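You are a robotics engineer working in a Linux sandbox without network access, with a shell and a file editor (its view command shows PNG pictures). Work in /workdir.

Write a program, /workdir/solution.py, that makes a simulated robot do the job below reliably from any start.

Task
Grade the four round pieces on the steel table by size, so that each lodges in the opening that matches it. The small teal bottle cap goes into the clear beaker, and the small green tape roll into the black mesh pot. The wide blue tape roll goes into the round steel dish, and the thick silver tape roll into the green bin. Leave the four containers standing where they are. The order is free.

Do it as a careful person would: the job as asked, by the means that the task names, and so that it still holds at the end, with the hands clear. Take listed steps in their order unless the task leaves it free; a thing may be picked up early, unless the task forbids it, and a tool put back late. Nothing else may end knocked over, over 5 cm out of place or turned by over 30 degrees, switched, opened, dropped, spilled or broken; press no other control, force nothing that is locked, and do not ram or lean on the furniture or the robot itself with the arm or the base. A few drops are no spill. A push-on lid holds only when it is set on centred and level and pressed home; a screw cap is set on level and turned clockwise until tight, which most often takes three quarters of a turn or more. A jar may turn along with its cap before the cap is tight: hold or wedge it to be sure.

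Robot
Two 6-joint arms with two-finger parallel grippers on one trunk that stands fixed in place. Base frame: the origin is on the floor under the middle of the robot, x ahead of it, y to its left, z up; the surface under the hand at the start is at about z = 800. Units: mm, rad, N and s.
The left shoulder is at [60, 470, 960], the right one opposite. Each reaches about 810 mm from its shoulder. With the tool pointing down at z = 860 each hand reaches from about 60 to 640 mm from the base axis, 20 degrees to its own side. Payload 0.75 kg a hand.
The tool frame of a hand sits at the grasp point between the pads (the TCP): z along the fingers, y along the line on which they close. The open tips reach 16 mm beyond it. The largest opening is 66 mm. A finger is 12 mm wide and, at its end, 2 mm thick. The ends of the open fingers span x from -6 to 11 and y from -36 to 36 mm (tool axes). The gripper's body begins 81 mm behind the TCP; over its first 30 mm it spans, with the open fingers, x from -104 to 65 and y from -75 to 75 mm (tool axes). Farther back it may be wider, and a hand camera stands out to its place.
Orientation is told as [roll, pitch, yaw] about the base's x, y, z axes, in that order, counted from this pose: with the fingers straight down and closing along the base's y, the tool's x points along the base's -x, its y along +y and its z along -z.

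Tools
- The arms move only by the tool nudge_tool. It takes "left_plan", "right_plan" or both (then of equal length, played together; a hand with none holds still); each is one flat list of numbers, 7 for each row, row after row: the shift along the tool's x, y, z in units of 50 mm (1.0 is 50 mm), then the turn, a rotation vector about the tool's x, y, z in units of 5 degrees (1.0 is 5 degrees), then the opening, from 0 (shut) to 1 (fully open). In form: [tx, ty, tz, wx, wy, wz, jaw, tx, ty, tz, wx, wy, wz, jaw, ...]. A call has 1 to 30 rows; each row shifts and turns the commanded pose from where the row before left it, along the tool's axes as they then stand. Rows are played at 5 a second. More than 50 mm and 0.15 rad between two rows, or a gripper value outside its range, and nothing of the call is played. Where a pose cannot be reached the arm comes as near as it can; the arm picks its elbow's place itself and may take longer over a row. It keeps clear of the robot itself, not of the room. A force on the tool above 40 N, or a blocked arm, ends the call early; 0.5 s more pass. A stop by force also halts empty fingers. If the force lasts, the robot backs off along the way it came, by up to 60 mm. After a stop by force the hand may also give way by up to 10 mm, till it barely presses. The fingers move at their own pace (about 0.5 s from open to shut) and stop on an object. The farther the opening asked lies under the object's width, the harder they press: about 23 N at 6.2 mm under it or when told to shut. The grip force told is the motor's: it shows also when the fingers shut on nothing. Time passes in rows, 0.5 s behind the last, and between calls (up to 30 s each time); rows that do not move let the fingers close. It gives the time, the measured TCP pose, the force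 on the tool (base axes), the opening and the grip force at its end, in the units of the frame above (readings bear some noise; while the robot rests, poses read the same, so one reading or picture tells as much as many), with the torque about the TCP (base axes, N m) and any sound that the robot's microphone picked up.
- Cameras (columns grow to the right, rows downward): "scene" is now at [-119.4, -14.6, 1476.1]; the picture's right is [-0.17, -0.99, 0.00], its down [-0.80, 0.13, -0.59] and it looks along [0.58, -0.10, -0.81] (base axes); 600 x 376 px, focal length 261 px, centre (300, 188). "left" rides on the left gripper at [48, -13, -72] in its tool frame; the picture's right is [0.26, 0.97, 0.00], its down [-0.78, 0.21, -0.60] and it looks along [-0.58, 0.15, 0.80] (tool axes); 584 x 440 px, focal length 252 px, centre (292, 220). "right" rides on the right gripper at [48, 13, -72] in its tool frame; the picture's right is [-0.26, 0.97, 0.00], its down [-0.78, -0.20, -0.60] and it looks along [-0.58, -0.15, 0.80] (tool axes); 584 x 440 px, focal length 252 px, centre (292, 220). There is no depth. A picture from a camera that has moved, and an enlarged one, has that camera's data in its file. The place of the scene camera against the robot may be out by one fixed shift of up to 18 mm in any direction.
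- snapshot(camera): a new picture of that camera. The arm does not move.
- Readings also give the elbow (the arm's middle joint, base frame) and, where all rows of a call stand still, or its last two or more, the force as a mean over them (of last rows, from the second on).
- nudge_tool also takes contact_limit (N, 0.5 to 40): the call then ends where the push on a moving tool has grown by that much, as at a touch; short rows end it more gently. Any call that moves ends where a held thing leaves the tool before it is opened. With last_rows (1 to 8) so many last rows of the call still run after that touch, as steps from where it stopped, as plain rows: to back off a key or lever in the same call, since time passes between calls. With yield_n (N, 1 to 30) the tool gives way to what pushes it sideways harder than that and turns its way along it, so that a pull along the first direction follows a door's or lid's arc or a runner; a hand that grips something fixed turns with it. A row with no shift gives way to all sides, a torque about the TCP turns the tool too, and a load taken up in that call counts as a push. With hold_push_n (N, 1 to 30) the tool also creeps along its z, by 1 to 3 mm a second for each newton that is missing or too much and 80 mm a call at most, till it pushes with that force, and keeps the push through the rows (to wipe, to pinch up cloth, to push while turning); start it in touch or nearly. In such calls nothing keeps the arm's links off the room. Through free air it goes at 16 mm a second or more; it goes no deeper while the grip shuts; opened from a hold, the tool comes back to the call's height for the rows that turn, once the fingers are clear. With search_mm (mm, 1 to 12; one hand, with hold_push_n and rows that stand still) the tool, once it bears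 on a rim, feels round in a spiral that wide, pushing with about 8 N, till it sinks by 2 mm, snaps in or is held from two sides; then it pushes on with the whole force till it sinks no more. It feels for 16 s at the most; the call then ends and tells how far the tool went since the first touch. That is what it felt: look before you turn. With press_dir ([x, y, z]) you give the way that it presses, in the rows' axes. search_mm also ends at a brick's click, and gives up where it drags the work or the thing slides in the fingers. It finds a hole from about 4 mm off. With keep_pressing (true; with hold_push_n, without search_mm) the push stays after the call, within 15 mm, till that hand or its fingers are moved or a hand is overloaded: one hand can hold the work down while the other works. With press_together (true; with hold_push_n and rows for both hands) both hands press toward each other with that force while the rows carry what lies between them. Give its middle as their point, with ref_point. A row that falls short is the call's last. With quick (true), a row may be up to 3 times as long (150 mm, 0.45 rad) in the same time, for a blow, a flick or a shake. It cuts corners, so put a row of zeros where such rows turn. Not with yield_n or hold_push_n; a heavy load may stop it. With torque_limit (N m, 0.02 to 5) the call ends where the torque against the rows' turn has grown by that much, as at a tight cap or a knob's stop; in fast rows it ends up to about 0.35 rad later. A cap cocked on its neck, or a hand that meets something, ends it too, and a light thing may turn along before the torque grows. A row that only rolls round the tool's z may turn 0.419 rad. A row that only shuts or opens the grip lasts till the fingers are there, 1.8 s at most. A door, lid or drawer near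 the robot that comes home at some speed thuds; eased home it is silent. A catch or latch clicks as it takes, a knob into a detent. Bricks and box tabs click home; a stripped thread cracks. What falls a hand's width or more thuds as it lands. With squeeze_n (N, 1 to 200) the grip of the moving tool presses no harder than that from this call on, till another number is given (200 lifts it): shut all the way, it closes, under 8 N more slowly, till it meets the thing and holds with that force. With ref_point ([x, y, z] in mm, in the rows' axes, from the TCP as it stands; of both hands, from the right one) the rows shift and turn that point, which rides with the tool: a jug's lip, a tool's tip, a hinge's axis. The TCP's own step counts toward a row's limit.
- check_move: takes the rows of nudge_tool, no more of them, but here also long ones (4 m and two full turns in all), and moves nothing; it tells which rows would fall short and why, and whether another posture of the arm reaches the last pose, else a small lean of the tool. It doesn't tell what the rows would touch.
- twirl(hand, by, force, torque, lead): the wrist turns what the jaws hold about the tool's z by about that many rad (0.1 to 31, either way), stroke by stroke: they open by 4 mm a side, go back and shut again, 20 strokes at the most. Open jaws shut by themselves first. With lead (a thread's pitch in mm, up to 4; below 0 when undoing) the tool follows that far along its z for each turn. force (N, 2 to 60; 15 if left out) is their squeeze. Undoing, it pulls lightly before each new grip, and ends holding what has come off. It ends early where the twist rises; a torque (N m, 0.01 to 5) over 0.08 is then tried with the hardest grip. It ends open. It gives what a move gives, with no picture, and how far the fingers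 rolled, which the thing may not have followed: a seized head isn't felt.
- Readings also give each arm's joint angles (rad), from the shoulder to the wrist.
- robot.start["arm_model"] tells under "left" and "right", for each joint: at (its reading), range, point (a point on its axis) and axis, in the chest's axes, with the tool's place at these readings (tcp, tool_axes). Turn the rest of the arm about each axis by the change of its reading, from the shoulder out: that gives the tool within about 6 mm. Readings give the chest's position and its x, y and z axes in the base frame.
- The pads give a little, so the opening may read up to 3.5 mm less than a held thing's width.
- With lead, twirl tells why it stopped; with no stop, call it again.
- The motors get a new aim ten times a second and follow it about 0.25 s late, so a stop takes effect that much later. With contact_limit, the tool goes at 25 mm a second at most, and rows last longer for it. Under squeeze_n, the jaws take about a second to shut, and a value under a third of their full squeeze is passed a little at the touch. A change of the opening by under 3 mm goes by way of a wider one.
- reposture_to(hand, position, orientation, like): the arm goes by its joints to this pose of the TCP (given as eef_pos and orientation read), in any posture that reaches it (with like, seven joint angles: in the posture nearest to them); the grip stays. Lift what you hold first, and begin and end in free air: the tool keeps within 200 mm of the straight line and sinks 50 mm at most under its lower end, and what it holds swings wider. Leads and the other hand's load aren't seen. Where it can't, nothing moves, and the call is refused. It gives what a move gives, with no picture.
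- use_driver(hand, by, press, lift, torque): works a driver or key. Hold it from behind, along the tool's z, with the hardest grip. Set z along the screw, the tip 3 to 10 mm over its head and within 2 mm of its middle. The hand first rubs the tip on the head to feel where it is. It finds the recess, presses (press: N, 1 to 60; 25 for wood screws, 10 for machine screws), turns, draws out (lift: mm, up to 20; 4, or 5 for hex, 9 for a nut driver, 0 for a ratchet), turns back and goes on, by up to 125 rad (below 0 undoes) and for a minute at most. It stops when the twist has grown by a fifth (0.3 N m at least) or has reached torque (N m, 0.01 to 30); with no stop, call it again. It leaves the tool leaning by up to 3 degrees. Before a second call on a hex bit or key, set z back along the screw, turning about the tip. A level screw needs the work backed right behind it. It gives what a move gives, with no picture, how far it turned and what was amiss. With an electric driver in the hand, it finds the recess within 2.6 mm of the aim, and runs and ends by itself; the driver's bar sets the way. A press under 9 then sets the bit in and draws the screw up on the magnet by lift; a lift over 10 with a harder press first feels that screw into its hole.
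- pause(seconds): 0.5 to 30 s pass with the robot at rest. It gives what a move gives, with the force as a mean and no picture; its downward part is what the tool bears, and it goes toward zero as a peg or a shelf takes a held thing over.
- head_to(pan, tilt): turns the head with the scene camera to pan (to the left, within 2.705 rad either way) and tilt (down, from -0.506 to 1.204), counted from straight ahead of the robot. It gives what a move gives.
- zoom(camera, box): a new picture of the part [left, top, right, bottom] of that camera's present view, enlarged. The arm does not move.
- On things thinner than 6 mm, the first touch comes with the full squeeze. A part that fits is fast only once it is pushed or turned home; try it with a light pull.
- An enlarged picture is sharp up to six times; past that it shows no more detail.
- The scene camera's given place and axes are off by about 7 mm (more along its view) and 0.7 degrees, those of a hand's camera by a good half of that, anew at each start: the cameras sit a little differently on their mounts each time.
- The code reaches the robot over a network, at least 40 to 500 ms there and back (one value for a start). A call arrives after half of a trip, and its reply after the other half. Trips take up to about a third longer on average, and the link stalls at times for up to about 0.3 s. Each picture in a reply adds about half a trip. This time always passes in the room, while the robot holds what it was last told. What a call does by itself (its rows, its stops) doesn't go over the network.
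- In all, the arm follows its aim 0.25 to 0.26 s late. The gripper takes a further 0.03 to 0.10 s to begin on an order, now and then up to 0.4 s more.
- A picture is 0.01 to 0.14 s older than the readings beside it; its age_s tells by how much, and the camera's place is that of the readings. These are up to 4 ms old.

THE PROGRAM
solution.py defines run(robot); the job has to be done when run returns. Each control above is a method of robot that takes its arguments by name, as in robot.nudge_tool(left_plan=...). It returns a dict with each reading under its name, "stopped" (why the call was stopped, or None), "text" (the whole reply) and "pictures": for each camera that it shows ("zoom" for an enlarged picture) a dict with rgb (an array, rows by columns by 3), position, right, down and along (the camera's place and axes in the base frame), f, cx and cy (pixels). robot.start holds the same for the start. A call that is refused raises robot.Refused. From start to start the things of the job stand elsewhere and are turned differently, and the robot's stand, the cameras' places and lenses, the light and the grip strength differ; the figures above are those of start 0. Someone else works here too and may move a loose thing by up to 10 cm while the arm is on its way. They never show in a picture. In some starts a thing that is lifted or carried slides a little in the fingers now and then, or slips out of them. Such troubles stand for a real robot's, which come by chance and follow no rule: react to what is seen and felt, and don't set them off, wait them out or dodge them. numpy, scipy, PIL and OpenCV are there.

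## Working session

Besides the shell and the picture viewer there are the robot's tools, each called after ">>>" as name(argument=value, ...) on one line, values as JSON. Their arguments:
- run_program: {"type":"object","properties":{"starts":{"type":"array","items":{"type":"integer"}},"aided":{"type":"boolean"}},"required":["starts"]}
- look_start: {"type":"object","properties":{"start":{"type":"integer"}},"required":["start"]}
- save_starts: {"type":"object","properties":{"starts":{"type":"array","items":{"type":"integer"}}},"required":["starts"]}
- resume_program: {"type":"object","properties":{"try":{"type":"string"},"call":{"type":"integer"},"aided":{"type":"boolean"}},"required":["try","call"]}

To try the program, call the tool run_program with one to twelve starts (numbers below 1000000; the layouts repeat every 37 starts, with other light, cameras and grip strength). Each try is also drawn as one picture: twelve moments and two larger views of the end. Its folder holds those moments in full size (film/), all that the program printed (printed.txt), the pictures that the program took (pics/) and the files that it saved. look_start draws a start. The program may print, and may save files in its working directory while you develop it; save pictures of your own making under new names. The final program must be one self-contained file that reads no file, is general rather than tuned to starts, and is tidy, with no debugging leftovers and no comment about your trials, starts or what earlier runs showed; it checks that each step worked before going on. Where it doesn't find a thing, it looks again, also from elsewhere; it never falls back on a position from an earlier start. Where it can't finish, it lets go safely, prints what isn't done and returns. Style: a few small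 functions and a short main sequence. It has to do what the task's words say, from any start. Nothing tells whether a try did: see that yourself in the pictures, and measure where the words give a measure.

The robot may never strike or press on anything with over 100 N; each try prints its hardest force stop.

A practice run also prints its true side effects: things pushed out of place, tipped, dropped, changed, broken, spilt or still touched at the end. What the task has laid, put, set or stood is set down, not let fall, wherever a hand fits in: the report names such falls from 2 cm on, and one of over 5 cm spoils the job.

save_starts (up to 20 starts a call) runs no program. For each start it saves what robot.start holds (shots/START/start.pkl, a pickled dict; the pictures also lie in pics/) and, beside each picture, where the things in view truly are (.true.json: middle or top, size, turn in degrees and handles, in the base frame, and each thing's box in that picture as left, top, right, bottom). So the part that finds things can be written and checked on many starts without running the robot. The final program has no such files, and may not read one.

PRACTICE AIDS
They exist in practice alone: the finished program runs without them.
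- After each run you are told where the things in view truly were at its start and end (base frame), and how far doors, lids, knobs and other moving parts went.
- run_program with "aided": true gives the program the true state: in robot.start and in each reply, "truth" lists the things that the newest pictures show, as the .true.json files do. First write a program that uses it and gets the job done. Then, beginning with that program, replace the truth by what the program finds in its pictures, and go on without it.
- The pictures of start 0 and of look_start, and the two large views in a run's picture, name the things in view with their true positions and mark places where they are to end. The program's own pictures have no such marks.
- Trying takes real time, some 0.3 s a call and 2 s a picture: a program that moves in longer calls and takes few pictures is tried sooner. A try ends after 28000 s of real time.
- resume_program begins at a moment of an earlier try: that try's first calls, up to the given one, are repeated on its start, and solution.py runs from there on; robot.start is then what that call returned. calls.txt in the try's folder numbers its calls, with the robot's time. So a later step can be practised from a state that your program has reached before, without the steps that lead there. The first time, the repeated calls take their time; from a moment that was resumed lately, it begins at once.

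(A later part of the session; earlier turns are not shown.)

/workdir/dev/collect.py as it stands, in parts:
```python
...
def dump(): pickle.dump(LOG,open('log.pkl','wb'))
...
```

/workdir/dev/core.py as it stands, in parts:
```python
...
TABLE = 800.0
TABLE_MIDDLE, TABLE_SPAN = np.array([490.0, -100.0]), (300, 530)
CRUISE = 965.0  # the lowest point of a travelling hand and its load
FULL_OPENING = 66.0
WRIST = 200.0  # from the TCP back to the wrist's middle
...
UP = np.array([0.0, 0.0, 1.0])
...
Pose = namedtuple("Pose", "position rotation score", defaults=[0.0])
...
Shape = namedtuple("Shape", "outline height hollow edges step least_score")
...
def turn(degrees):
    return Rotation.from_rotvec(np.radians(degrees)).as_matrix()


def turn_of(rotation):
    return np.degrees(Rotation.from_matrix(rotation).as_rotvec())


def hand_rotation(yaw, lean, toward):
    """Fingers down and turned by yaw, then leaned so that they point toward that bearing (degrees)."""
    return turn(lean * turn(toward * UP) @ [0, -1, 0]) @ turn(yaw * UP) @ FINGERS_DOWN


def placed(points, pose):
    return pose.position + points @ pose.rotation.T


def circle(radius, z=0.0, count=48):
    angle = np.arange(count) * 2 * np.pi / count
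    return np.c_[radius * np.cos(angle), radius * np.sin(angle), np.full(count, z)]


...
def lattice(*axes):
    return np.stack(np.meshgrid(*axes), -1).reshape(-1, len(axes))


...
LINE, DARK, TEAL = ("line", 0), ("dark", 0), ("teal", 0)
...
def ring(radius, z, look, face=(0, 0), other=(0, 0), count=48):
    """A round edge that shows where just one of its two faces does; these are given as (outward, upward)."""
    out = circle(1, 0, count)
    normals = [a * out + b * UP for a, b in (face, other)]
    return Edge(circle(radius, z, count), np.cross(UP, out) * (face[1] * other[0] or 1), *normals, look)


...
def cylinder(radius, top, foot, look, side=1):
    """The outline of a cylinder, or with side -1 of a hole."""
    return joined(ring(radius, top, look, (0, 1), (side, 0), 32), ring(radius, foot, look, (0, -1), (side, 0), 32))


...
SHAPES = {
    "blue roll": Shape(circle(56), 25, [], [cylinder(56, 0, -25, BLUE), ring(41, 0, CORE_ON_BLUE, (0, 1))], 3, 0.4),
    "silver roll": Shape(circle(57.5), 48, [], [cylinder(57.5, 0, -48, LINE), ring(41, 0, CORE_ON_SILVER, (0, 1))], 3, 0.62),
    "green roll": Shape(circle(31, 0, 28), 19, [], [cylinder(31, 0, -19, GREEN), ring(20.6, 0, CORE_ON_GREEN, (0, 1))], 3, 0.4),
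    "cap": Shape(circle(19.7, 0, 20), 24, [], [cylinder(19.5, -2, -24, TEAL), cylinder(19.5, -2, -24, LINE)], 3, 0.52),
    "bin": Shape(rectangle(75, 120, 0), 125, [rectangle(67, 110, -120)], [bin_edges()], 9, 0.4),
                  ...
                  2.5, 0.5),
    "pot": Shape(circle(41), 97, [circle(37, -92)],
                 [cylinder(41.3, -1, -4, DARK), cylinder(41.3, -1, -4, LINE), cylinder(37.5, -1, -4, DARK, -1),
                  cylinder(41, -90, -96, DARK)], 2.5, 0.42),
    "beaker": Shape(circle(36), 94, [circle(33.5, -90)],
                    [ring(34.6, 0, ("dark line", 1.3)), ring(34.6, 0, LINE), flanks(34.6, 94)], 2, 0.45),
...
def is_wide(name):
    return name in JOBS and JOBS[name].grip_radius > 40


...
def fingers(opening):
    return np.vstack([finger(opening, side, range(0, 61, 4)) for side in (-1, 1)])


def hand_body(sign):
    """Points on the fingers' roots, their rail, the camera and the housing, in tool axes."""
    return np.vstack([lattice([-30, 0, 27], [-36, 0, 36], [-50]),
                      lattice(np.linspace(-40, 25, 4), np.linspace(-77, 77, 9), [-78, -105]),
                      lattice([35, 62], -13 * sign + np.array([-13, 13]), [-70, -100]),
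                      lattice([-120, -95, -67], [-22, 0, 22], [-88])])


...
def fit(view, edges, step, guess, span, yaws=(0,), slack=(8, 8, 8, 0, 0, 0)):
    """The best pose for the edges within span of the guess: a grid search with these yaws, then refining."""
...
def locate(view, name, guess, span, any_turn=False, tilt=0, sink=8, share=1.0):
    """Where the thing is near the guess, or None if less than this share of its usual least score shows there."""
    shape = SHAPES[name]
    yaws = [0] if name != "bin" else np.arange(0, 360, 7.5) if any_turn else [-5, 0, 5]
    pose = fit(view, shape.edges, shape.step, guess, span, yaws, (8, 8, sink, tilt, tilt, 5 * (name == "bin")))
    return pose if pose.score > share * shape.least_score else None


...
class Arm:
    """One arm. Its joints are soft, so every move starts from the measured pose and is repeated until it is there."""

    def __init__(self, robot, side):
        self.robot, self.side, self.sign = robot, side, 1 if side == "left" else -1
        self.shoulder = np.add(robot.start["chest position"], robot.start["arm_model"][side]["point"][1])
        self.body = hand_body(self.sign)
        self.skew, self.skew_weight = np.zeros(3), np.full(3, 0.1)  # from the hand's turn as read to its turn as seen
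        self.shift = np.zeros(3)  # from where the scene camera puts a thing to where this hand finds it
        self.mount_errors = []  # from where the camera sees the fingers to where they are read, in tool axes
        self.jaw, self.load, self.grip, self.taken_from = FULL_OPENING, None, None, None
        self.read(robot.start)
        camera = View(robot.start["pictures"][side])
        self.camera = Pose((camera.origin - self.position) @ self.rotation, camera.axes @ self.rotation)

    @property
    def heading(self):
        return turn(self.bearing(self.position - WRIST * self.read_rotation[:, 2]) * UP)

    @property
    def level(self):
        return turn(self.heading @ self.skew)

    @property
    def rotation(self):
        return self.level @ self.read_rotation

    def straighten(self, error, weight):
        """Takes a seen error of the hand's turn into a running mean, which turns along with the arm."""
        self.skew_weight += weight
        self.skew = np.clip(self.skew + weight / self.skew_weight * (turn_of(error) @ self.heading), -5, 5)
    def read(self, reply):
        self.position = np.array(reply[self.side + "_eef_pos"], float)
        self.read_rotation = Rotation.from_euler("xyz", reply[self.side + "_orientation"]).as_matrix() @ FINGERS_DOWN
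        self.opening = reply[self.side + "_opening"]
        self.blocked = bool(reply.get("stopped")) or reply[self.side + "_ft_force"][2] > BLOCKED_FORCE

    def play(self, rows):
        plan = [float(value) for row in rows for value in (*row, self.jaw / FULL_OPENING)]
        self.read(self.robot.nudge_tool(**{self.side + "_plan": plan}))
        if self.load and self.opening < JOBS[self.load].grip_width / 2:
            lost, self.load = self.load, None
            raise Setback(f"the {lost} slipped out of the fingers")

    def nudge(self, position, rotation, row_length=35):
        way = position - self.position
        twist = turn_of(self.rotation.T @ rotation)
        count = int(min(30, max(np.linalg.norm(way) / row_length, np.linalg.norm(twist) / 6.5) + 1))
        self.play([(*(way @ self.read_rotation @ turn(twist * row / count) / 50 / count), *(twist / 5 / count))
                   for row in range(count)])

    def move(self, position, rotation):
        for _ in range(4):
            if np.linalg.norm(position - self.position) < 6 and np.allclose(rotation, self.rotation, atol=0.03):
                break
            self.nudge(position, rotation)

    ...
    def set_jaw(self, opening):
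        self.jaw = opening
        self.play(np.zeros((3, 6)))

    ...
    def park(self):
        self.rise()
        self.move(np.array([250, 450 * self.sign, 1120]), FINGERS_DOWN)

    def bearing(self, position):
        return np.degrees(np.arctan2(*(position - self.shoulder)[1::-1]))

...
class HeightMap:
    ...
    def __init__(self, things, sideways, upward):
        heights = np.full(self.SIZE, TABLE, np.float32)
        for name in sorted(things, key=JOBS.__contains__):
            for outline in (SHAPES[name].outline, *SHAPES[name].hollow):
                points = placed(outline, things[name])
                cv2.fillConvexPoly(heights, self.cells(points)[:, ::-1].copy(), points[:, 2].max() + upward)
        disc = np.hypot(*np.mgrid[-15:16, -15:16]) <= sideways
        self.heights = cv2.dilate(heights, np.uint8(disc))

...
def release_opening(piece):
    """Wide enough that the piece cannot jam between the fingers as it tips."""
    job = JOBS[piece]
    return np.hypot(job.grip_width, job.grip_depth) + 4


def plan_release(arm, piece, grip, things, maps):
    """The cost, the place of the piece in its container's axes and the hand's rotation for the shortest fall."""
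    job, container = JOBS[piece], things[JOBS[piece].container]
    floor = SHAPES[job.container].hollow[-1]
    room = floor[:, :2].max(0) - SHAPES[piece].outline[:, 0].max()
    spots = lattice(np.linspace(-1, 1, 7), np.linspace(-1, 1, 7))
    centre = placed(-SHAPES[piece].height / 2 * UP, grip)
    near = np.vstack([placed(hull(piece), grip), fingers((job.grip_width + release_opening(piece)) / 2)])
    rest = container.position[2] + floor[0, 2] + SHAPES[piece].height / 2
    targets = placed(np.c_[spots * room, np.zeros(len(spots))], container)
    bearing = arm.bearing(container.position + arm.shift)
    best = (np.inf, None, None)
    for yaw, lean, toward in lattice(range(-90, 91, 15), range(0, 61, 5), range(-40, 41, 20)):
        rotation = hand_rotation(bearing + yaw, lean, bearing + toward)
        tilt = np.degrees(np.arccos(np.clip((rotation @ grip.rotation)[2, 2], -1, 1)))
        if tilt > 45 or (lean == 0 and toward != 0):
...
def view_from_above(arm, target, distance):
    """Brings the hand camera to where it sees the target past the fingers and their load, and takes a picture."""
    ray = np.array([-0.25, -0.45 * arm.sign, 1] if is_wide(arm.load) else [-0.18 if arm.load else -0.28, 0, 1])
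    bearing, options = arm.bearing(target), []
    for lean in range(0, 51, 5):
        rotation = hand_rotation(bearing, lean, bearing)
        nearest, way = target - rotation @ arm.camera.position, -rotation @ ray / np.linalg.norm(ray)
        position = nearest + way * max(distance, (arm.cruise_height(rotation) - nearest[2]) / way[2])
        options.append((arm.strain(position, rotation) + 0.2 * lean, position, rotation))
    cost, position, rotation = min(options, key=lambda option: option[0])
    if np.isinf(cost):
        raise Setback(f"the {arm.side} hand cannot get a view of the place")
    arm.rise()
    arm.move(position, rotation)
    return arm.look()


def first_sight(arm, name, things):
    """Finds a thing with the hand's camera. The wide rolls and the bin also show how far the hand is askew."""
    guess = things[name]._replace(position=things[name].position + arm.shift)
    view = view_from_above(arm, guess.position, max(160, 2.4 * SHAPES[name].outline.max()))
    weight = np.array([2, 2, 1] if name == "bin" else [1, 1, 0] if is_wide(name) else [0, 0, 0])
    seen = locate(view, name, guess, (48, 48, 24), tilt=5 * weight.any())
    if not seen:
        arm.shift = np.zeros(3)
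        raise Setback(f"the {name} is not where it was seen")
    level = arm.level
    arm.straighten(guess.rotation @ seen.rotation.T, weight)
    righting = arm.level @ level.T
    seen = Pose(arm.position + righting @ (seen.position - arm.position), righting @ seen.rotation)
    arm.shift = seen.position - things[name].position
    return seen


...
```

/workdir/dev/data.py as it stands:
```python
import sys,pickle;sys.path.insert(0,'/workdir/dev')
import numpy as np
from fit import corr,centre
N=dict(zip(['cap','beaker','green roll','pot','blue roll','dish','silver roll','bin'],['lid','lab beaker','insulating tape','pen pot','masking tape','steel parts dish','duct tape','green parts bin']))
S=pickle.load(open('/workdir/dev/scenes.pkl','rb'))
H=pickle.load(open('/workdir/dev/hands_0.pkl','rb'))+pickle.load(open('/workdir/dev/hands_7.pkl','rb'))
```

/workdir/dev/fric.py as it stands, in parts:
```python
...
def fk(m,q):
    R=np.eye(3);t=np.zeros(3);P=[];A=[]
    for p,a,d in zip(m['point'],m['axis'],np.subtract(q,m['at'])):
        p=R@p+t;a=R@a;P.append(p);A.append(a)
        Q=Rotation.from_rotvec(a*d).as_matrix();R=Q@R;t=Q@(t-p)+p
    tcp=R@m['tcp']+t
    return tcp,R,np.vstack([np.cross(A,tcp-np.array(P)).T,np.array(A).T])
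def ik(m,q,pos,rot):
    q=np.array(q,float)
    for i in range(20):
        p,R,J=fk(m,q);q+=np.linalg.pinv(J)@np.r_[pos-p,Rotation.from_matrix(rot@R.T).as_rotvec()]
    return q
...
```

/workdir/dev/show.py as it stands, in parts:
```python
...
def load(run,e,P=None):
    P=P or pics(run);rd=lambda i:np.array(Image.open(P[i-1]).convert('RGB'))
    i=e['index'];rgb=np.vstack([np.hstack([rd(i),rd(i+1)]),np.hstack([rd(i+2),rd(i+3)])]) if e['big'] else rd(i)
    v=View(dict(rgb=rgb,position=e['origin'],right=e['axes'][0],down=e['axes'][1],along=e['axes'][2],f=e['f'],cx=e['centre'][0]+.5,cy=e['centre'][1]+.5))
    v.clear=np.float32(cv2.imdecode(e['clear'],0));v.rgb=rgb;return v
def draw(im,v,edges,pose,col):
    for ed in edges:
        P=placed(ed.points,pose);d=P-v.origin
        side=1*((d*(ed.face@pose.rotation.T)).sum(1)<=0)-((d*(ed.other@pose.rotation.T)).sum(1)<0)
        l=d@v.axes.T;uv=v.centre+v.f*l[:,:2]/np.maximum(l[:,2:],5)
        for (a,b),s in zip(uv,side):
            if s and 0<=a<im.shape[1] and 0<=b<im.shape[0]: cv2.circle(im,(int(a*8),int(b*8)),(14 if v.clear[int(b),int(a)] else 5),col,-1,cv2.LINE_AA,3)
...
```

```bash
cd /workdir/dev; cat > calbk.py <<'EOF'
import pickle,sys,glob
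from show import *
import t_hand2
def el(e):
    d=e['origin']-e['result'][0];return np.degrees(np.arcsin(d[2]/np.linalg.norm(d)))
V=[]
for run in sorted(glob.glob('/workdir/runs/00[67]_*')):
    V+=[(run,e) for e in pickle.load(open(run+'/log.pkl','rb')) if e['name']=='beaker' and not e['big'] and e['span'][0]<100 and el(e)>18 and e['clock']<480]
m=SHAPES['beaker'].edges;ims=[]
for r,e in V:
    v=load(r,e);t=[t for t in e['truth'] or [] if t['name']=='lab beaker'];T=np.r_[t[0]['centre'][:2],895]
    f=fit(v,m,2,Pose(e['result'][0],np.eye(3)),(12,12,8),slack=(8,8,8,5,5,0))
    print(r[-12:],e['index'],'el %.0f'%el(e),'old %.2f'%e['result'][2],(e['result'][0]-T).round(1),'new %.2f'%f.score,(f.position-T).round(1),turn_of(f.rotation).round(1))
    im=(255*(v.rgb/255)**.75).astype('uint8').copy();draw(im,v,m,f,(255,0,0));ims.append(im[:300])
ims=ims[::2][:9]
while len(ims)%3:ims.append(ims[0]*0)
Image.fromarray(np.vstack([np.hstack(ims[k:k+3]) for k in range(0,len(ims),3)])).save('/tmp/a.png')
EOF
python calbk.py
```

```text
s/006_start0 87 el 60 old 0.77 [-1.3 -4.   0.7] new 0.78 [-1.4 -4.   0.6] [-0.5  0.3  0. ]
s/006_start0 88 el 60 old 0.62 [-0.7 -3.7 -0.1] new 0.66 [-1.4 -4.2  1.1] [-1.7  2.9  0. ]
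s/006_start0 89 el 55 old 0.62 [-0.1 -4.2  0.5] new 0.64 [-0.3 -4.3  1.5] [1. 1. 0.]
s/006_start0 90 el 50 old 0.61 [-0.4 -3.5  1.5] new 0.64 [-0.1 -3.5  0.6] [-1.   0.1  0. ]
/007_start10 69 el 40 old 0.64 [-1.7 -6.5  0.6] new 0.71 [-1.1 -7.2 -0.3] [-0.9 -2.7  0. ]
/007_start10 70 el 35 old 0.60 [ -2.9 -10.    1.5] new 0.60 [ -2.6 -10.4   0.8] [-0.6 -0.7  0. ]
/007_start10 71 el 26 old 0.48 [-5.1 -9.8  1.6] new 0.52 [-5.9 -9.5  2. ] [ 0.6 -1.4  0. ]
/007_start10 72 el 22 old 0.47 [ -4.9 -10.4   1.2] new 0.51 [ -5.4 -10.6   1.6] [-0.5 -2.1  0. ]
/007_start10 78 el 39 old 0.63 [-2.  -6.9  0.9] new 0.68 [-1.7 -7.3  0.5] [-0.7 -2.4  0. ]
/007_start10 79 el 36 old 0.62 [ -1.7 -10.5   0.5] new 0.63 [ -3.5 -10.1   1.6] [ 0.6 -0.1  0. ]
/007_start10 80 el 26 old 0.47 [-5.  -9.5  2.1] new 0.52 [-5.4 -9.6  1.9] [-0.4 -2.1  0. ]
/007_start16 86 el 62 old 0.69 [-0.8 -0.3  3.1] new 0.69 [-0.5 -0.4  2.3] [ 0.1 -1.8  0. ]
/007_start16 87 el 59 old 0.59 [-0.5  0.4  2.1] new 0.60 [-1.1  0.3  2.9] [0.2 0.4 0. ]
/007_start16 88 el 51 old 0.60 [-0.9  0.4  2.3] new 0.62 [-0.4  0.4  1.1] [ 0.5 -1.5  0. ]
/007_start16 89 el 37 old 0.52 [-2.2  0.8 -1. ] new 0.59 [-2.1  0.6 -0.2] [ 0.2 -2.1  0. ]
s/007_start5 82 el 51 old 0.55 [ 1.5  5.5 -5.5] new 0.59 [ 1.9  5.2 -6.8] [ 1.6 -2.1  0. ]
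s/007_start5 83 el 48 old 0.52 [ 6.8  3.7 -5.9] new 0.53 [ 5.3  4.2 -5.2] [ 1.  -1.6  0. ]
s/007_start5 84 el 41 old 0.46 [ 3.9  3.7 -4.7] new 0.53 [ 3.3  3.9 -5.1] [ 0.3 -1.9  0. ]
s/007_start5 85 el 24 old 0.39 [-1.3  3.7 -4.3] new 0.48 [-1.6  2.5 -5. ] [ 1.9 -1.6  0. ]
s/007_start6 41 el 43 old 0.67 [ 2.9 -5.2  2.7] new 0.74 [ 4.4 -4.5  1.2] [ 1.3 -2.1  0. ]
s/007_start6 42 el 41 old 0.65 [ 4.  -7.2  1.8] new 0.71 [ 4.5 -7.   0.6] [ 1.8 -1.2  0. ]
s/007_start6 43 el 32 old 0.50 [ 4.9 -7.5  0.9] new 0.62 [ 6.  -7.3  0. ] [ 2.8 -2.3  0. ]
```

View /tmp/a.png

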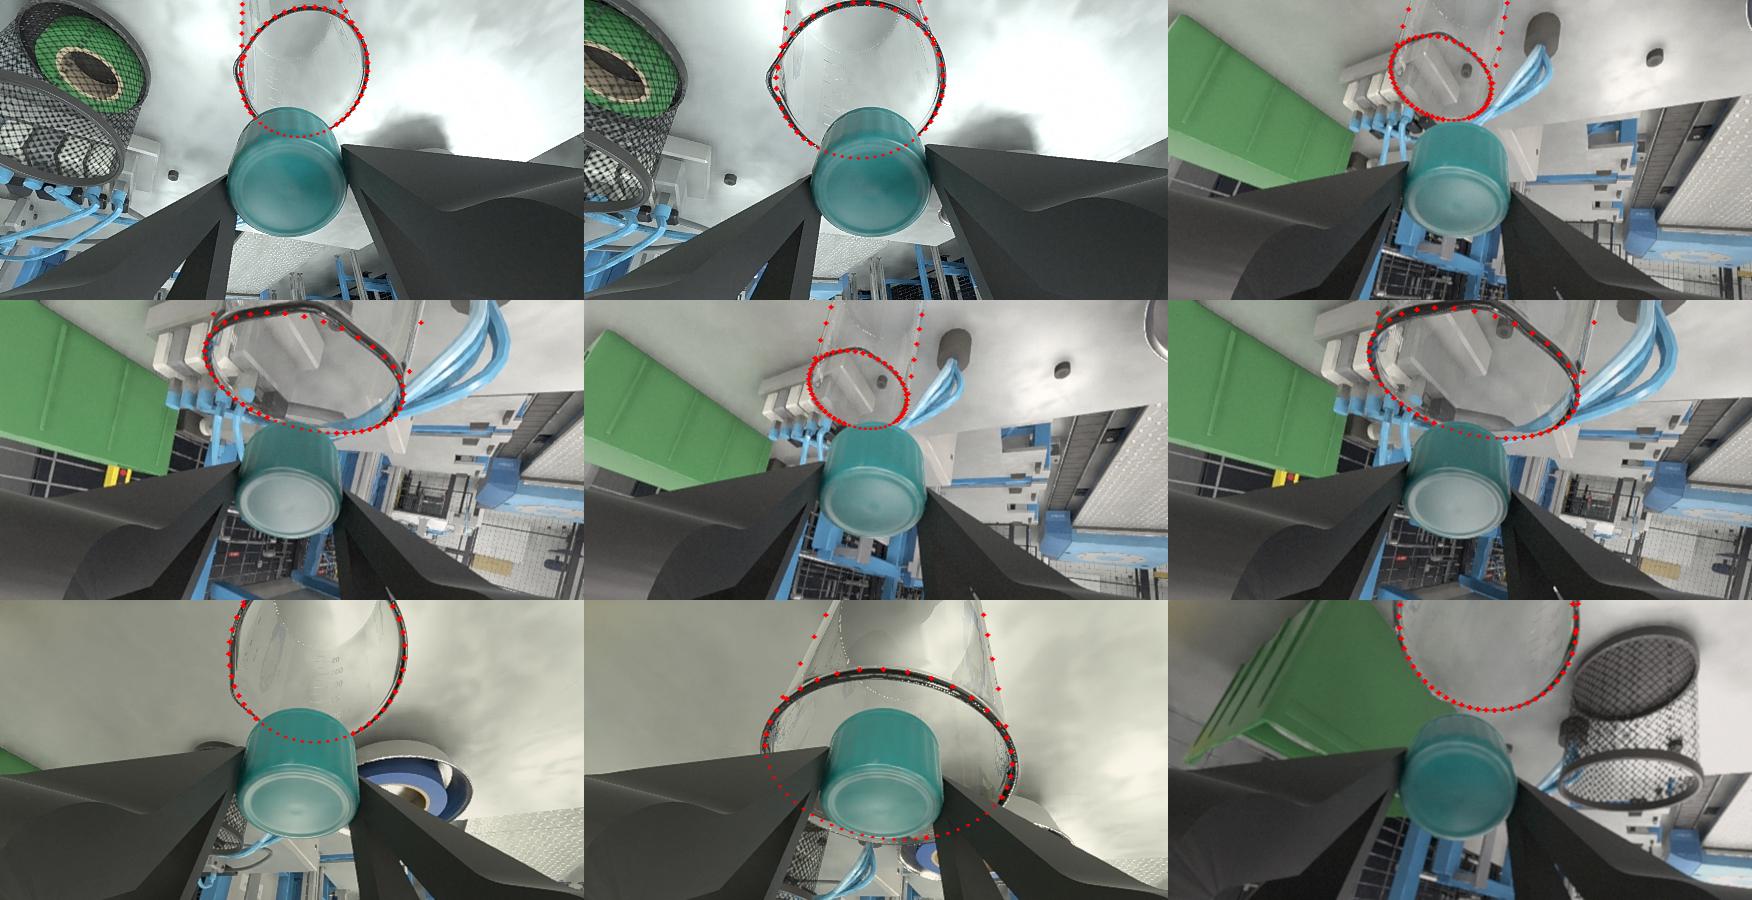

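```bash
cd /workdir/dev; cp core.py core_v2.py; python - <<'EOF'
s=open('core.py').read()
def rep(a,b,n=1):
    global s
    assert s.count(a)==n,(a,s.count(a))
    s=s.replace(a,b)
rep('''    "pot": Shape(circle(41), 97, [circle(37, -92)],
                 [cylinder(41.3, -1, -4, DARK), cylinder(41.3, -1, -4, LINE), cylinder(37.5, -1, -4, DARK, -1),
                  cylinder(41, -90, -96, DARK)], 2.5, 0.42),
    "beaker": Shape(circle(36), 94, [circle(33.5, -90)],''','''    "pot": Shape(circle(41), 98, [circle(37, -93)],
                 [cylinder(40, -0.5, -8, DARK), cylinder(40, -0.5, -8, LINE), cylinder(37.3, -1.2, -6.3, DARK, -1),
                  ring(39.5, -97, LINE, (0, -1), (1, 0), 32)], 2.5, 0.45),
    "beaker": Shape(circle(36), 94, [circle(32, -90)],''')
rep('range(0, 61, 4)','range(0, 61, 3)')
rep('''    """Points on the fingers' roots, their rail, the camera and the housing, in tool axes."""''','''    """Points on the fingers' roots, their rail, the camera, the housing and the wrist, in tool axes."""''')
rep('''                      lattice([-120, -95, -67], [-22, 0, 22], [-88])])''','''                      lattice([-120, -95, -67], [-22, 0, 22], [-88]), circle(45, -WRIST, 8)])''')
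rep('''CRUISE = 965.0''','''FENCE = -530.0  # the fence on the right is beyond this y, and beyond all things
CRUISE = 965.0''')
# arm
rep('''    """One arm. Its joints are soft, so every move starts from the measured pose and is repeated until it is there."""''','''    """One arm. Its joints are soft and have play, so every move goes by the measured pose till the hand is there."""''')
rep('''        self.mount_errors = []''','''        self.senses = np.zeros(3)  # the ways in which the base, shoulder and elbow joints last turned
        self.mount_errors = []''')
rep('''    @property
    def heading(self):
        return turn(self.bearing(self.position - WRIST * self.read_rotation[:, 2]) * UP)
''','''    @property
    def wrist(self):
        return self.position - WRIST * self.rotation[:, 2]

    @property
    def heading(self):
        return turn(self.bearing(self.position - WRIST * self.read_rotation[:, 2]) * UP)
''')
rep('''        self.opening = reply[self.side + "_opening"]''','''        self.elbow, self.opening = reply[self.side + "_elbow"], reply[self.side + "_opening"]''')
rep('''    def nudge(self, position, rotation, row_length=35):
        way = position - self.position
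        twist = turn_of(self.rotation.T @ rotation)
        count = int(min(30, max(np.linalg.norm(way) / row_length, np.linalg.norm(twist) / 6.5) + 1))
        self.play([(*(way @ self.read_rotation @ turn(twist * row / count) / 50 / count), *(twist / 5 / count))
                   for row in range(count)])
''','''    def levers(self, point):
        """The axes of the base, shoulder and elbow joints, and how a point moves as each of them turns."""
        axes = self.heading.T[[2, 1, 1]]
        return axes, np.cross(axes, point - np.array([self.shoulder, self.shoulder, self.elbow]))

    def senses_for(self, wrist_way):
        turns = np.linalg.solve(self.levers(self.wrist)[1].T, wrist_way)
        return np.where(abs(turns) > 0.003, np.sign(turns), self.senses)

    def take_up(self, senses):
        """A row that takes up the play of the joints that are to turn back. The shoulder's grows with the reach."""
        reach = np.linalg.norm(self.position - self.shoulder) / 1000
        angles = (senses - self.senses) * (0.003, 0.009 + 0.017 * reach, 0.009)
        axes, ways = self.levers(self.position)
        return *(angles @ ways @ self.read_rotation / 50), *(np.degrees(angles) @ axes @ self.read_rotation / 5)

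    def nudge(self, position, rotation, row_length=35):
        way, twist = position - self.position, turn_of(self.rotation.T @ rotation)
        wrist_way = position - WRIST * rotation[:, 2] - self.wrist
        count = int(min(29, max(np.linalg.norm(way) / row_length, np.linalg.norm(twist) / 6.5) + 1))
        rows = [(*(way @ self.read_rotation @ turn(twist * row / count) / 50 / count), *(twist / 5 / count))
                for row in range(count)]
        self.send([self.take_up(self.senses_for(wrist_way)), *rows])
        self.senses = self.senses_for(wrist_way)
''')
rep('def play(self, rows)','def send(self, rows)')
rep('self.play(np.zeros','self.send(np.zeros')
rep('np.array([250, 450 * self.sign, 1120])','np.array([220, 400 * self.sign, 1120])')
open('core.py','w').write(s)
EOF
cat > exp_tail.py <<'EOF'

import pickle as _pk
def run(robot):
    rng = np.random.default_rng(1); LOG = []; ERR = []
    class P:
        start = robot.start; Refused = robot.Refused; last = robot.start
        def nudge_tool(s, **kw):
            r = robot.nudge_tool(**kw); LOG.append(({k: v for k, v in s.last.items() if k not in ('pictures', 'truth')}, kw, {k: v for k, v in r.items() if k not in ('pictures', 'truth')})); s.last = r; return r
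    arm = Arm(P(), 'right')
    for pos, lean in (((400, -350, 1000), 0), ((560, -250, 1000), 30), ((625, -15, 1000), 58)):
        pos = np.array(pos, float); b = arm.bearing(pos); rot = hand_rotation(b + 20, lean, b)
        arm.move(pos, rot); ERR = []
        for i in range(24):
            size = rng.choice([2, 5, 12])
            way = rng.normal(size=3) * size + 0.3 * (pos - arm.position)
            way[:2] -= max(0, (arm.position + way - pos)[:2] @ (pos - arm.shoulder)[:2] / np.linalg.norm((pos - arm.shoulder)[:2])) * (pos - arm.shoulder)[:2] / np.linalg.norm((pos - arm.shoulder)[:2])
            goal = arm.position + way
            arm.nudge(goal, turn(rng.normal(size=3) * size / 8) @ (rot if i % 3 else arm.rotation)); ERR.append(arm.position - goal)
        print(np.std(ERR, 0).round(1), np.abs(ERR).max(0).round(1), np.array(ERR)[:, 2].round())
    _pk.dump((LOG, {k: v for k, v in robot.start.items() if k != 'pictures'}), open('log.pkl', 'wb'))
EOF
cat core.py exp_tail.py > ../solution.py
```

```text
(no output)
```

>>> run_program(starts=[10,43], aided=true)

```text
start 10: the program ran to its end; ended at 95 s after 76 calls; force stops 0; side effects: none; picture: runs/009_start10/film.png
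truly, at the start (base frame, mm): lid middle [350.0, -1.0, 812.0], turned -90.0 degrees; lab beaker middle [596.0, 20.0, 847.0], turned -32.0 degrees; insulating tape middle [340.0, -111.0, 809.0], turned 126.0 degrees; pen pot middle [452.0, -31.0, 849.0], turned -106.0 degrees; masking tape middle [422.0, 140.0, 812.0], turned 145.0 degrees; steel parts dish middle [621.0, 255.0, 821.0], turned 5.0 degrees; duct tape middle [373.0, -446.0, 824.0], turned -172.0 degrees; green parts bin middle [624.0, -350.0, 862.0], turned -89.0 degrees
truly, at the end (base frame, mm): lid middle [350.0, -1.0, 812.0], turned -90.0 degrees; lab beaker middle [596.0, 20.0, 847.0], turned -32.0 degrees; insulating tape middle [340.0, -111.0, 809.0], turned 126.0 degrees; pen pot middle [452.0, -31.0, 849.0], turned -106.0 degrees; masking tape middle [422.0, 140.0, 812.0], turned 145.0 degrees; steel parts dish middle [621.0, 255.0, 821.0], turned 5.0 degrees; duct tape middle [373.0, -446.0, 824.0], turned -172.0 degrees; green parts bin middle [624.0, -350.0, 862.0], turned -89.0 degrees
[1.  0.8 2.3] [2.2 1.4 9.9] [-0. -0. -0.  0.  1.  0.  0.  1. -1.  1.  1.  0.  1. -2.  1. 10.  1. -1.
  0. -0. -4. -1.  1. -1.]
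[1.1 1.1 1.3] [2.5 2.6 2.3] [-2.  1. -1.  0.  2. -2.  1. -1.  1. -1.  0.  2. -0. -0.  0. -1. -1.  2.
 -2.  2. -0.  0. -2.  2.]
[0.7 0.7 6. ] [ 1.7  1.8 27.6] [-3. -1.  1.  4.  3. 28. -0.  0. -1. -2.  3. -3.  4. -2.  2. -3.  4.  0.
 -1.  1. -1. -2.  3. -3.]

start 43: the program ran to its end; ended at 100 s after 76 calls; force stops 0; side effects: none; picture: runs/009_start43/film.png
truly, at the start (base frame, mm): lid middle [350.0, -87.0, 812.0], turned -90.0 degrees; lab beaker middle [597.0, -63.0, 847.0], turned -2.0 degrees; insulating tape middle [350.0, -165.0, 809.0], turned 107.0 degrees; pen pot middle [524.0, -280.0, 849.0], turned 102.0 degrees; masking tape middle [323.0, 48.0, 812.0], turned -173.0 degrees; steel parts dish middle [542.0, 115.0, 821.0], turned -174.0 degrees; duct tape middle [339.0, -333.0, 824.0], turned 51.0 degrees; green parts bin middle [573.0, -498.0, 862.0], turned 99.0 degrees
truly, at the end (base frame, mm): lid middle [350.0, -87.0, 812.0], turned -90.0 degrees; lab beaker middle [597.0, -63.0, 847.0], turned -2.0 degrees; insulating tape middle [350.0, -165.0, 809.0], turned 107.0 degrees; pen pot middle [524.0, -280.0, 849.0], turned 102.0 degrees; masking tape middle [323.0, 48.0, 812.0], turned -173.0 degrees; steel parts dish middle [542.0, 115.0, 821.0], turned -174.0 degrees; duct tape middle [339.0, -333.0, 824.0], turned 51.0 degrees; green parts bin middle [573.0, -498.0, 862.0], turned 99.0 degrees
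[1.1 0.8 1.7] [2.3 1.3 4.9] [ 0. -3.  1.  0.  2.  0. -1.  2.  4.  5.  2.  0. -2.  1. -1.  0.  2. -1.
 -0.  1. -1.  0.  1.  0.]
[0.8 0.9 1.5] [1.7 1.9 4. ] [-2.  1. -0.  0.  4. -4.  2. -1. -1. -0.  1.  1.  1.  0.  1. -0. -1.  1.
 -2.  2. -0.  1. -2.  0.]
[0.8 0.8 5.2] [ 1.7  1.9 20.8] [-5. -1.  2.  5.  9. 21.  1. -4.  2. -3. -2.  3.  4.  0. -2. -3.  4. -0.
  0.  1. -1. -6.  3.  2.]
```

```bash
cd /workdir/dev; grep -n "def take_up" -B8 -A20 core.py; cat > fric4.py <<'EOF'
from fric import *
K=[0,1,3]
for run in ('009_start10','009_start43'):
    L,S=pickle.load(open('/workdir/runs/'+run+'/log.pkl','rb'));side='right';m=S['arm_model'][side]
    c=np.array(S[side+'_joint angles']);p,R,J=fk(m,c);T0=np.array(m['tool_axes']).T
    print(run)
    for n,(b,kw,a) in enumerate(L):
        cs=[c.copy()]
        for row in np.reshape(kw[side+'_plan'],(-1,7)):
            Rr=R@T0;p=p+Rr@row[:3]*50;R=Rr@turn(row[3:6]*5)@T0.T;c=ik(m,c,p,R);cs.append(c.copy())
        q0=np.array(b[side+'_joint angles']);q=np.array(a[side+'_joint angles'])
        if 51<=n<=60 or (run[-2:]=='10' and 13<=n<=18): print(n,'takeup',((cs[1]-cs[0])*1000)[K].round(),'move',((cs[-1]-cs[1])*1000)[K].round(),'moved',((q-q0)*1000)[K].round(),'lag',((c-q)*1000)[K].round(),a['stopped'] or '')
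EOF
python fric4.py
```

```text
398-        """The axes of the base, shoulder and elbow joints, and how a point moves as each of them turns."""
399-        axes = self.heading.T[[2, 1, 1]]
400-        return axes, np.cross(axes, point - np.array([self.shoulder, self.shoulder, self.elbow]))
401-
402-    def senses_for(self, wrist_way):
403-        turns = np.linalg.solve(self.levers(self.wrist)[1].T, wrist_way)
404-        return np.where(abs(turns) > 0.003, np.sign(turns), self.senses)
405-
406:    def take_up(self, senses):
407-        """A row that takes up the play of the joints that are to turn back. The shoulder's grows with the reach."""
408-        reach = np.linalg.norm(self.position - self.shoulder) / 1000
409-        angles = (senses - self.senses) * (0.003, 0.009 + 0.017 * reach, 0.009)
410-        axes, ways = self.levers(self.position)
411-        return *(angles @ ways @ self.read_rotation / 50), *(np.degrees(angles) @ axes @ self.read_rotation / 5)
412-
413-    def nudge(self, position, rotation, row_length=35):
414-        way, twist = position - self.position, turn_of(self.rotation.T @ rotation)
415-        wrist_way = position - WRIST * rotation[:, 2] - self.wrist
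416-        count = int(min(29, max(np.linalg.norm(way) / row_length, np.linalg.norm(twist) / 6.5) + 1))
417-        rows = [(*(way @ self.read_rotation @ turn(twist * row / count) / 50 / count), *(twist / 5 / count))
418-                for row in range(count)]
419-        self.send([self.take_up(self.senses_for(wrist_way)), *rows])
420-        self.senses = self.senses_for(wrist_way)
421-
422-    def move(self, position, rotation):
423-        for _ in range(4):
424-            if np.linalg.norm(position - self.position) < 6 and np.allclose(rotation, self.rotation, atol=0.03):
425-                break
426-            self.nudge(position, rotation)
009_start10
13 takeup [ -0. -30.  -0.] move [-0. -7.  3.] moved [-1. -2. -5.] lag [ -2. -21.  -6.] 
14 takeup [ 6.  0. -0.] move [20. -6.  2.] moved [15. -7.  0.] lag [  8. -21.  -4.] 
15 takeup [-6. 31. -1.] move [-48.  12. -15.] moved [-43.  10.  -7.] lag [ -3.  12. -14.] 
16 takeup [  6. -30.  -1.] move [ 17.  -3. -15.] moved [ 10.  -1. -21.] lag [ 10. -19.  -8.] 
17 takeup [  0. -30.  18.] move [ 10. -19.  38.] moved [ 14. -46.  38.] lag [  6. -22.  10.] 
18 takeup [ -6.  30. -19.] move [-18.  21.  -5.] moved [-16.  16.  -3.] lag [ -2.  13. -10.] 
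51 takeup [ 6.  0. -0.] move [ 290.  505. -644.] moved [ 292.  496. -624.] lag [  6.  18. -34.] 
52 takeup [ -0. -42.  17.] move [  3. -10.  16.] moved [1. 0. 8.] lag [  8. -33.  -9.] 
53 takeup [-6. -0.  0.] move [-5. -7. 21.] moved [ -5. -12.  32.] lag [  2. -29. -19.] 
54 takeup [ 0.  0. -0.] move [  1. -44.  93.] moved [ -2. -42.  87.] lag [  5. -31. -13.] 
55 takeup [ -0.   1. -19.] move [-20.   2. -26.] moved [-17.   0. -30.] lag [  1. -28. -28.] 
56 takeup [ 6.  0. -1.] move [ 13.   7. -16.] moved [10. -2. -8.] lag [ 10. -18. -36.] 
57 takeup [ 0.  0. -0.] move [  1.  37. -60.] moved [  2.   2. -65.] lag [  9.  17. -31.] 
58 takeup [ 0.  0. -0.] move [  4.  33. -54.] moved [  4.  28. -40.] lag [  8.  22. -45.] 
59 takeup [-6. -0.  1.] move [-8.  4.  0.] moved [ -6.  12. -18.] lag [  0.  14. -26.] 
60 takeup [-0. -0. 18.] move [-23.  11.  39.] moved [-26.  12.  37.] lag [ 4. 13. -7.] 
009_start43
51 takeup [ 6. -0.  0.] move [ 282.  508. -662.] moved [ 286.  515. -668.] lag [  1.  11. -22.] 
52 takeup [  0. -41.  16.] move [  4. -16.  29.] moved [  2. -10.  35.] lag [  3. -37. -12.] 
53 takeup [-6.  0. -0.] move [-4. -9. 25.] moved [-2. -9. 20.] lag [ -5. -37.  -7.] 
54 takeup [-0.  0. -0.] move [ -1. -47. 101.] moved [ -2. -46.  95.] lag [ -3. -38.  -1.] 
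55 takeup [  0.   1. -19.] move [-20.   3. -27.] moved [-19.  -5. -19.] lag [ -4. -29. -28.] 
56 takeup [ 6. -0.  0.] move [ 13.  11. -25.] moved [ 12.  -2. -28.] lag [  3. -17. -25.] 
57 takeup [-0.  0. -0.] move [ -0.  39. -58.] moved [  2.   4. -46.] lag [  1.  19. -36.] 
58 takeup [-0.  0. -0.] move [  3.  35. -60.] moved [  2.  38. -66.] lag [  2.  16. -30.] 
59 takeup [ -6. -41.  15.] move [-8. -6. 24.] moved [-5.  2. 17.] lag [ -6. -32.  -9.] 
60 takeup [-0. 47. -9.] move [-23.  15.  33.] moved [-25.  18.  23.] lag [-4. 11. -7.] 
```

```bash
cd /workdir/dev; python - <<'EOF'
s=open('core.py').read()
def rep(a,b,n=1):
    global s
    assert s.count(a)==n,(a,s.count(a))
    s=s.replace(a,b)
rep('''    def senses_for(self, wrist_way):
        turns = np.linalg.solve(self.levers(self.wrist)[1].T, wrist_way)
        return np.where(abs(turns) > 0.003, np.sign(turns), self.senses)

    def take_up(self, senses):
        """A row that takes up the play of the joints that are to turn back. The shoulder's grows with the reach."""
        reach = np.linalg.norm(self.position - self.shoulder) / 1000
        angles = (senses - self.senses) * (0.003, 0.009 + 0.017 * reach, 0.009)
''','''    def note_senses(self, wrist_way, least):
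        """Notes which way the joints turn that go by at least this angle (rad) as the wrist goes that way."""
        turns = np.linalg.solve(self.levers(self.wrist)[1].T, wrist_way)
        self.senses = np.where(abs(turns) > least, np.sign(turns), self.senses)

    def take_up(self, wrist_way):
        """A row that takes up the play of the joints that are to turn back. The shoulder's grows with the reach."""
        before, reach = self.senses, np.linalg.norm(self.position - self.shoulder) / 1000
        self.note_senses(wrist_way, 0.003)
        angles = (self.senses - before) * (0.003, 0.009 + 0.017 * reach, 0.009)
''')
rep('''        self.send([self.take_up(self.senses_for(wrist_way)), *rows])
        self.senses = self.senses_for(wrist_way)
''','''        self.send([self.take_up(wrist_way), *rows])
        self.note_senses(wrist_way, 0.05)
''')
# fence in the height map
rep('''        heights = np.full(self.SIZE, TABLE, np.float32)
''','''        heights = np.full(self.SIZE, TABLE, np.float32)
        fence = min(FENCE, *(placed(SHAPES[name].outline, pose)[:, 1].min() - 25 for name, pose in things.items()))
        heights[:, :int(fence - self.CORNER[1])] = 2 * TABLE
''')
rep('fingers((job.grip_width + release_opening(piece)) / 2)])','fingers(release_opening(piece))])')
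# far look
rep('''    ray = np.array([-0.25, -0.45 * arm.sign, 1] if is_wide(arm.load) else [-0.18 if arm.load else -0.28, 0, 1])
    bearing, options = arm.bearing(target), []
    for lean in range(0, 51, 5):
        rotation = hand_rotation(bearing, lean, bearing)
''','''    ray = np.array([-0.25, -0.45 * arm.sign, 1] if is_wide(arm.load) else [-0.18 if arm.load else -0.28, 0, 1])
    bearing, options = arm.bearing(target), []
    for lean in range(0, 51, 5):
        rotation = hand_rotation(bearing + 90 * arm.sign * is_wide(arm.load), lean, bearing)
''')
rep('''    weight = np.array([2, 2, 1] if name == "bin" else [1, 1, 0] if is_wide(name) else [0, 0, 0])
    seen = locate(view, name, guess, (48, 48, 24), tilt=5 * weight.any())
''','''    weight = np.array(SHAPES[name].telling)
    seen = locate(view, name, guess, (48, 48, 24), tilt=5 * weight.any())
''')
open('core.py','w').write(s)
EOF
grep -n "def first_sight" -A100 core.py
```

```text
616:def first_sight(arm, name, things):
617-    """Finds a thing with the hand's camera. The wide rolls and the bin also show how far the hand is askew."""
618-    guess = things[name]._replace(position=things[name].position + arm.shift)
619-    view = view_from_above(arm, guess.position, max(160, 2.4 * SHAPES[name].outline.max()))
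620-    weight = np.array(SHAPES[name].telling)
621-    seen = locate(view, name, guess, (48, 48, 24), tilt=5 * weight.any())
622-    if not seen:
623-        arm.shift = np.zeros(3)
624-        raise Setback(f"the {name} is not where it was seen")
625-    level = arm.level
626-    arm.straighten(guess.rotation @ seen.rotation.T, weight)
627-    righting = arm.level @ level.T
628-    seen = Pose(arm.position + righting @ (seen.position - arm.position), righting @ seen.rotation)
629-    arm.shift = seen.position - things[name].position
630-    return seen
631-
632-
633-def sight_again(arm, name, things, seen, span):
634-    """A closer look. Under a wide roll too little shows to tell the height by, or to be sure that the thing is gone."""
635-    covered = is_wide(arm.load)
636-    again = locate(arm.look(), name, seen, (span, span, 0 if covered else span / 2), sink=1.5 if covered else 8, share=PARTLY)
637-    if covered and not again:
638-        now = on_table(scene_view(arm.robot), name, things[name], (110, 110))
639-        again = None if now and np.linalg.norm(now.position - things[name].position) > 15 else seen
640-    if not again:
641-        raise Setback(f"the {name} is no longer under the hand")
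642-    return again
643-
644-
645-def home_in(arm, name, things, seen, rotation, offset):
646-    """Comes down to just over a thing, looking on the way. Offset gives the goal of the TCP from the thing's origin."""
647-    arm.move(np.array([*(seen.position + offset())[:2], arm.cruise_height(rotation)]), rotation)
648-    for gap in (40, 12, 8, 8, 8):
649-        height = seen.position[2] + gap - (np.vstack([fingers(arm.opening), arm.load_points()]) @ rotation[2]).min()
650-        goal = np.array([*(seen.position + offset())[:2], min(height, arm.position[2] + 3)])
651-        if arm.lower(goal, rotation, 40) > 8:
652-            raise Setback(f"something is in the way over the {name}")
653-        seen = sight_again(arm, name, things, seen, 21 if gap == 40 else 12)
654-        if gap < 40 and np.linalg.norm((seen.position + offset() - arm.position)[:2]) < 2.5:
655-            break
656-    return seen
657-
658-
659-def pick(arm, piece, things):
660-    arm.jaw = FULL_OPENING
661-    seen = first_sight(arm, piece, things)
662-    cost, grip, rotation = plan_grasp(arm, piece, things)
663-    if np.isinf(cost):
664-        raise Setback(f"the {arm.side} hand cannot take the {piece} to its container")
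665-    arm.jaw, offset = pick_opening(piece), -rotation @ grip.position
666-    seen = home_in(arm, piece, things, seen, rotation, lambda: offset)
667-    if arm.lower(seen.position + offset, rotation, 12) > 6:
668-        raise Setback(f"the fingers did not get down to the {piece}")
669-    arm.set_jaw(0)
670-    if abs(arm.opening - JOBS[piece].grip_width) > 5:
671-        arm.set_jaw(pick_opening(piece))
672-        raise Setback(f"the fingers missed the {piece}")
673-    arm.load, arm.grip, arm.taken_from = piece, grip, Pose(arm.position, rotation)
674-    arm.rise()
675-
676-
677-def let_go(arm):
678-    piece, arm.load = arm.load, None
679-    arm.set_jaw(release_opening(piece))
680-    arm.rise()
681-
682-
683-def put_back(arm):
684-    position, rotation, _ = arm.taken_from
685-    arm.rise()
686-    arm.move(np.array([*position[:2], arm.cruise_height(rotation)]), rotation)
687-    arm.lower(position, rotation, 12)
688-    let_go(arm)
689-
690-
691-def place(arm, things):
692-    piece, name = arm.load, JOBS[arm.load].container
693-    seen = first_sight(arm, name, things)
694-    cost, spot, rotation = plan_release(arm, piece, arm.grip, things, height_maps(things, piece))
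695-    if np.isinf(cost):
696-        put_back(arm)
697-        raise Setback(f"the {arm.side} hand cannot reach into the {name}")
698-
699-    def offset():
700-        return spot - rotation @ placed(-SHAPES[piece].height / 2 * UP, arm.grip)
701-
702-    seen = home_in(arm, name, things, seen, rotation, offset)
703-    if arm.lower(seen.position + offset(), rotation, 12) > 12:
704-        raise Setback(f"the {piece} did not go down into the {name}")
705-    if not is_wide(piece):
706-        sight_again(arm, name, things, seen, 9)
707-    let_go(arm)
708-
709-
710-def look_for(arms, name, spots):
711-    """Looks for a thing with the hand cameras, spot by spot, and tells where it stands as the scene camera would."""
712-    for spot in spots:
713-        guess = standing(name, spot)
714-        arm = min(arms, key=lambda arm: (arm.load is not None, np.linalg.norm(guess.position - arm.shoulder)))
715-        seen = locate(view_from_above(arm, guess.position + arm.shift, 280), name, guess, (150, 150, 18), any_turn=True)
716-        arm.park()
```

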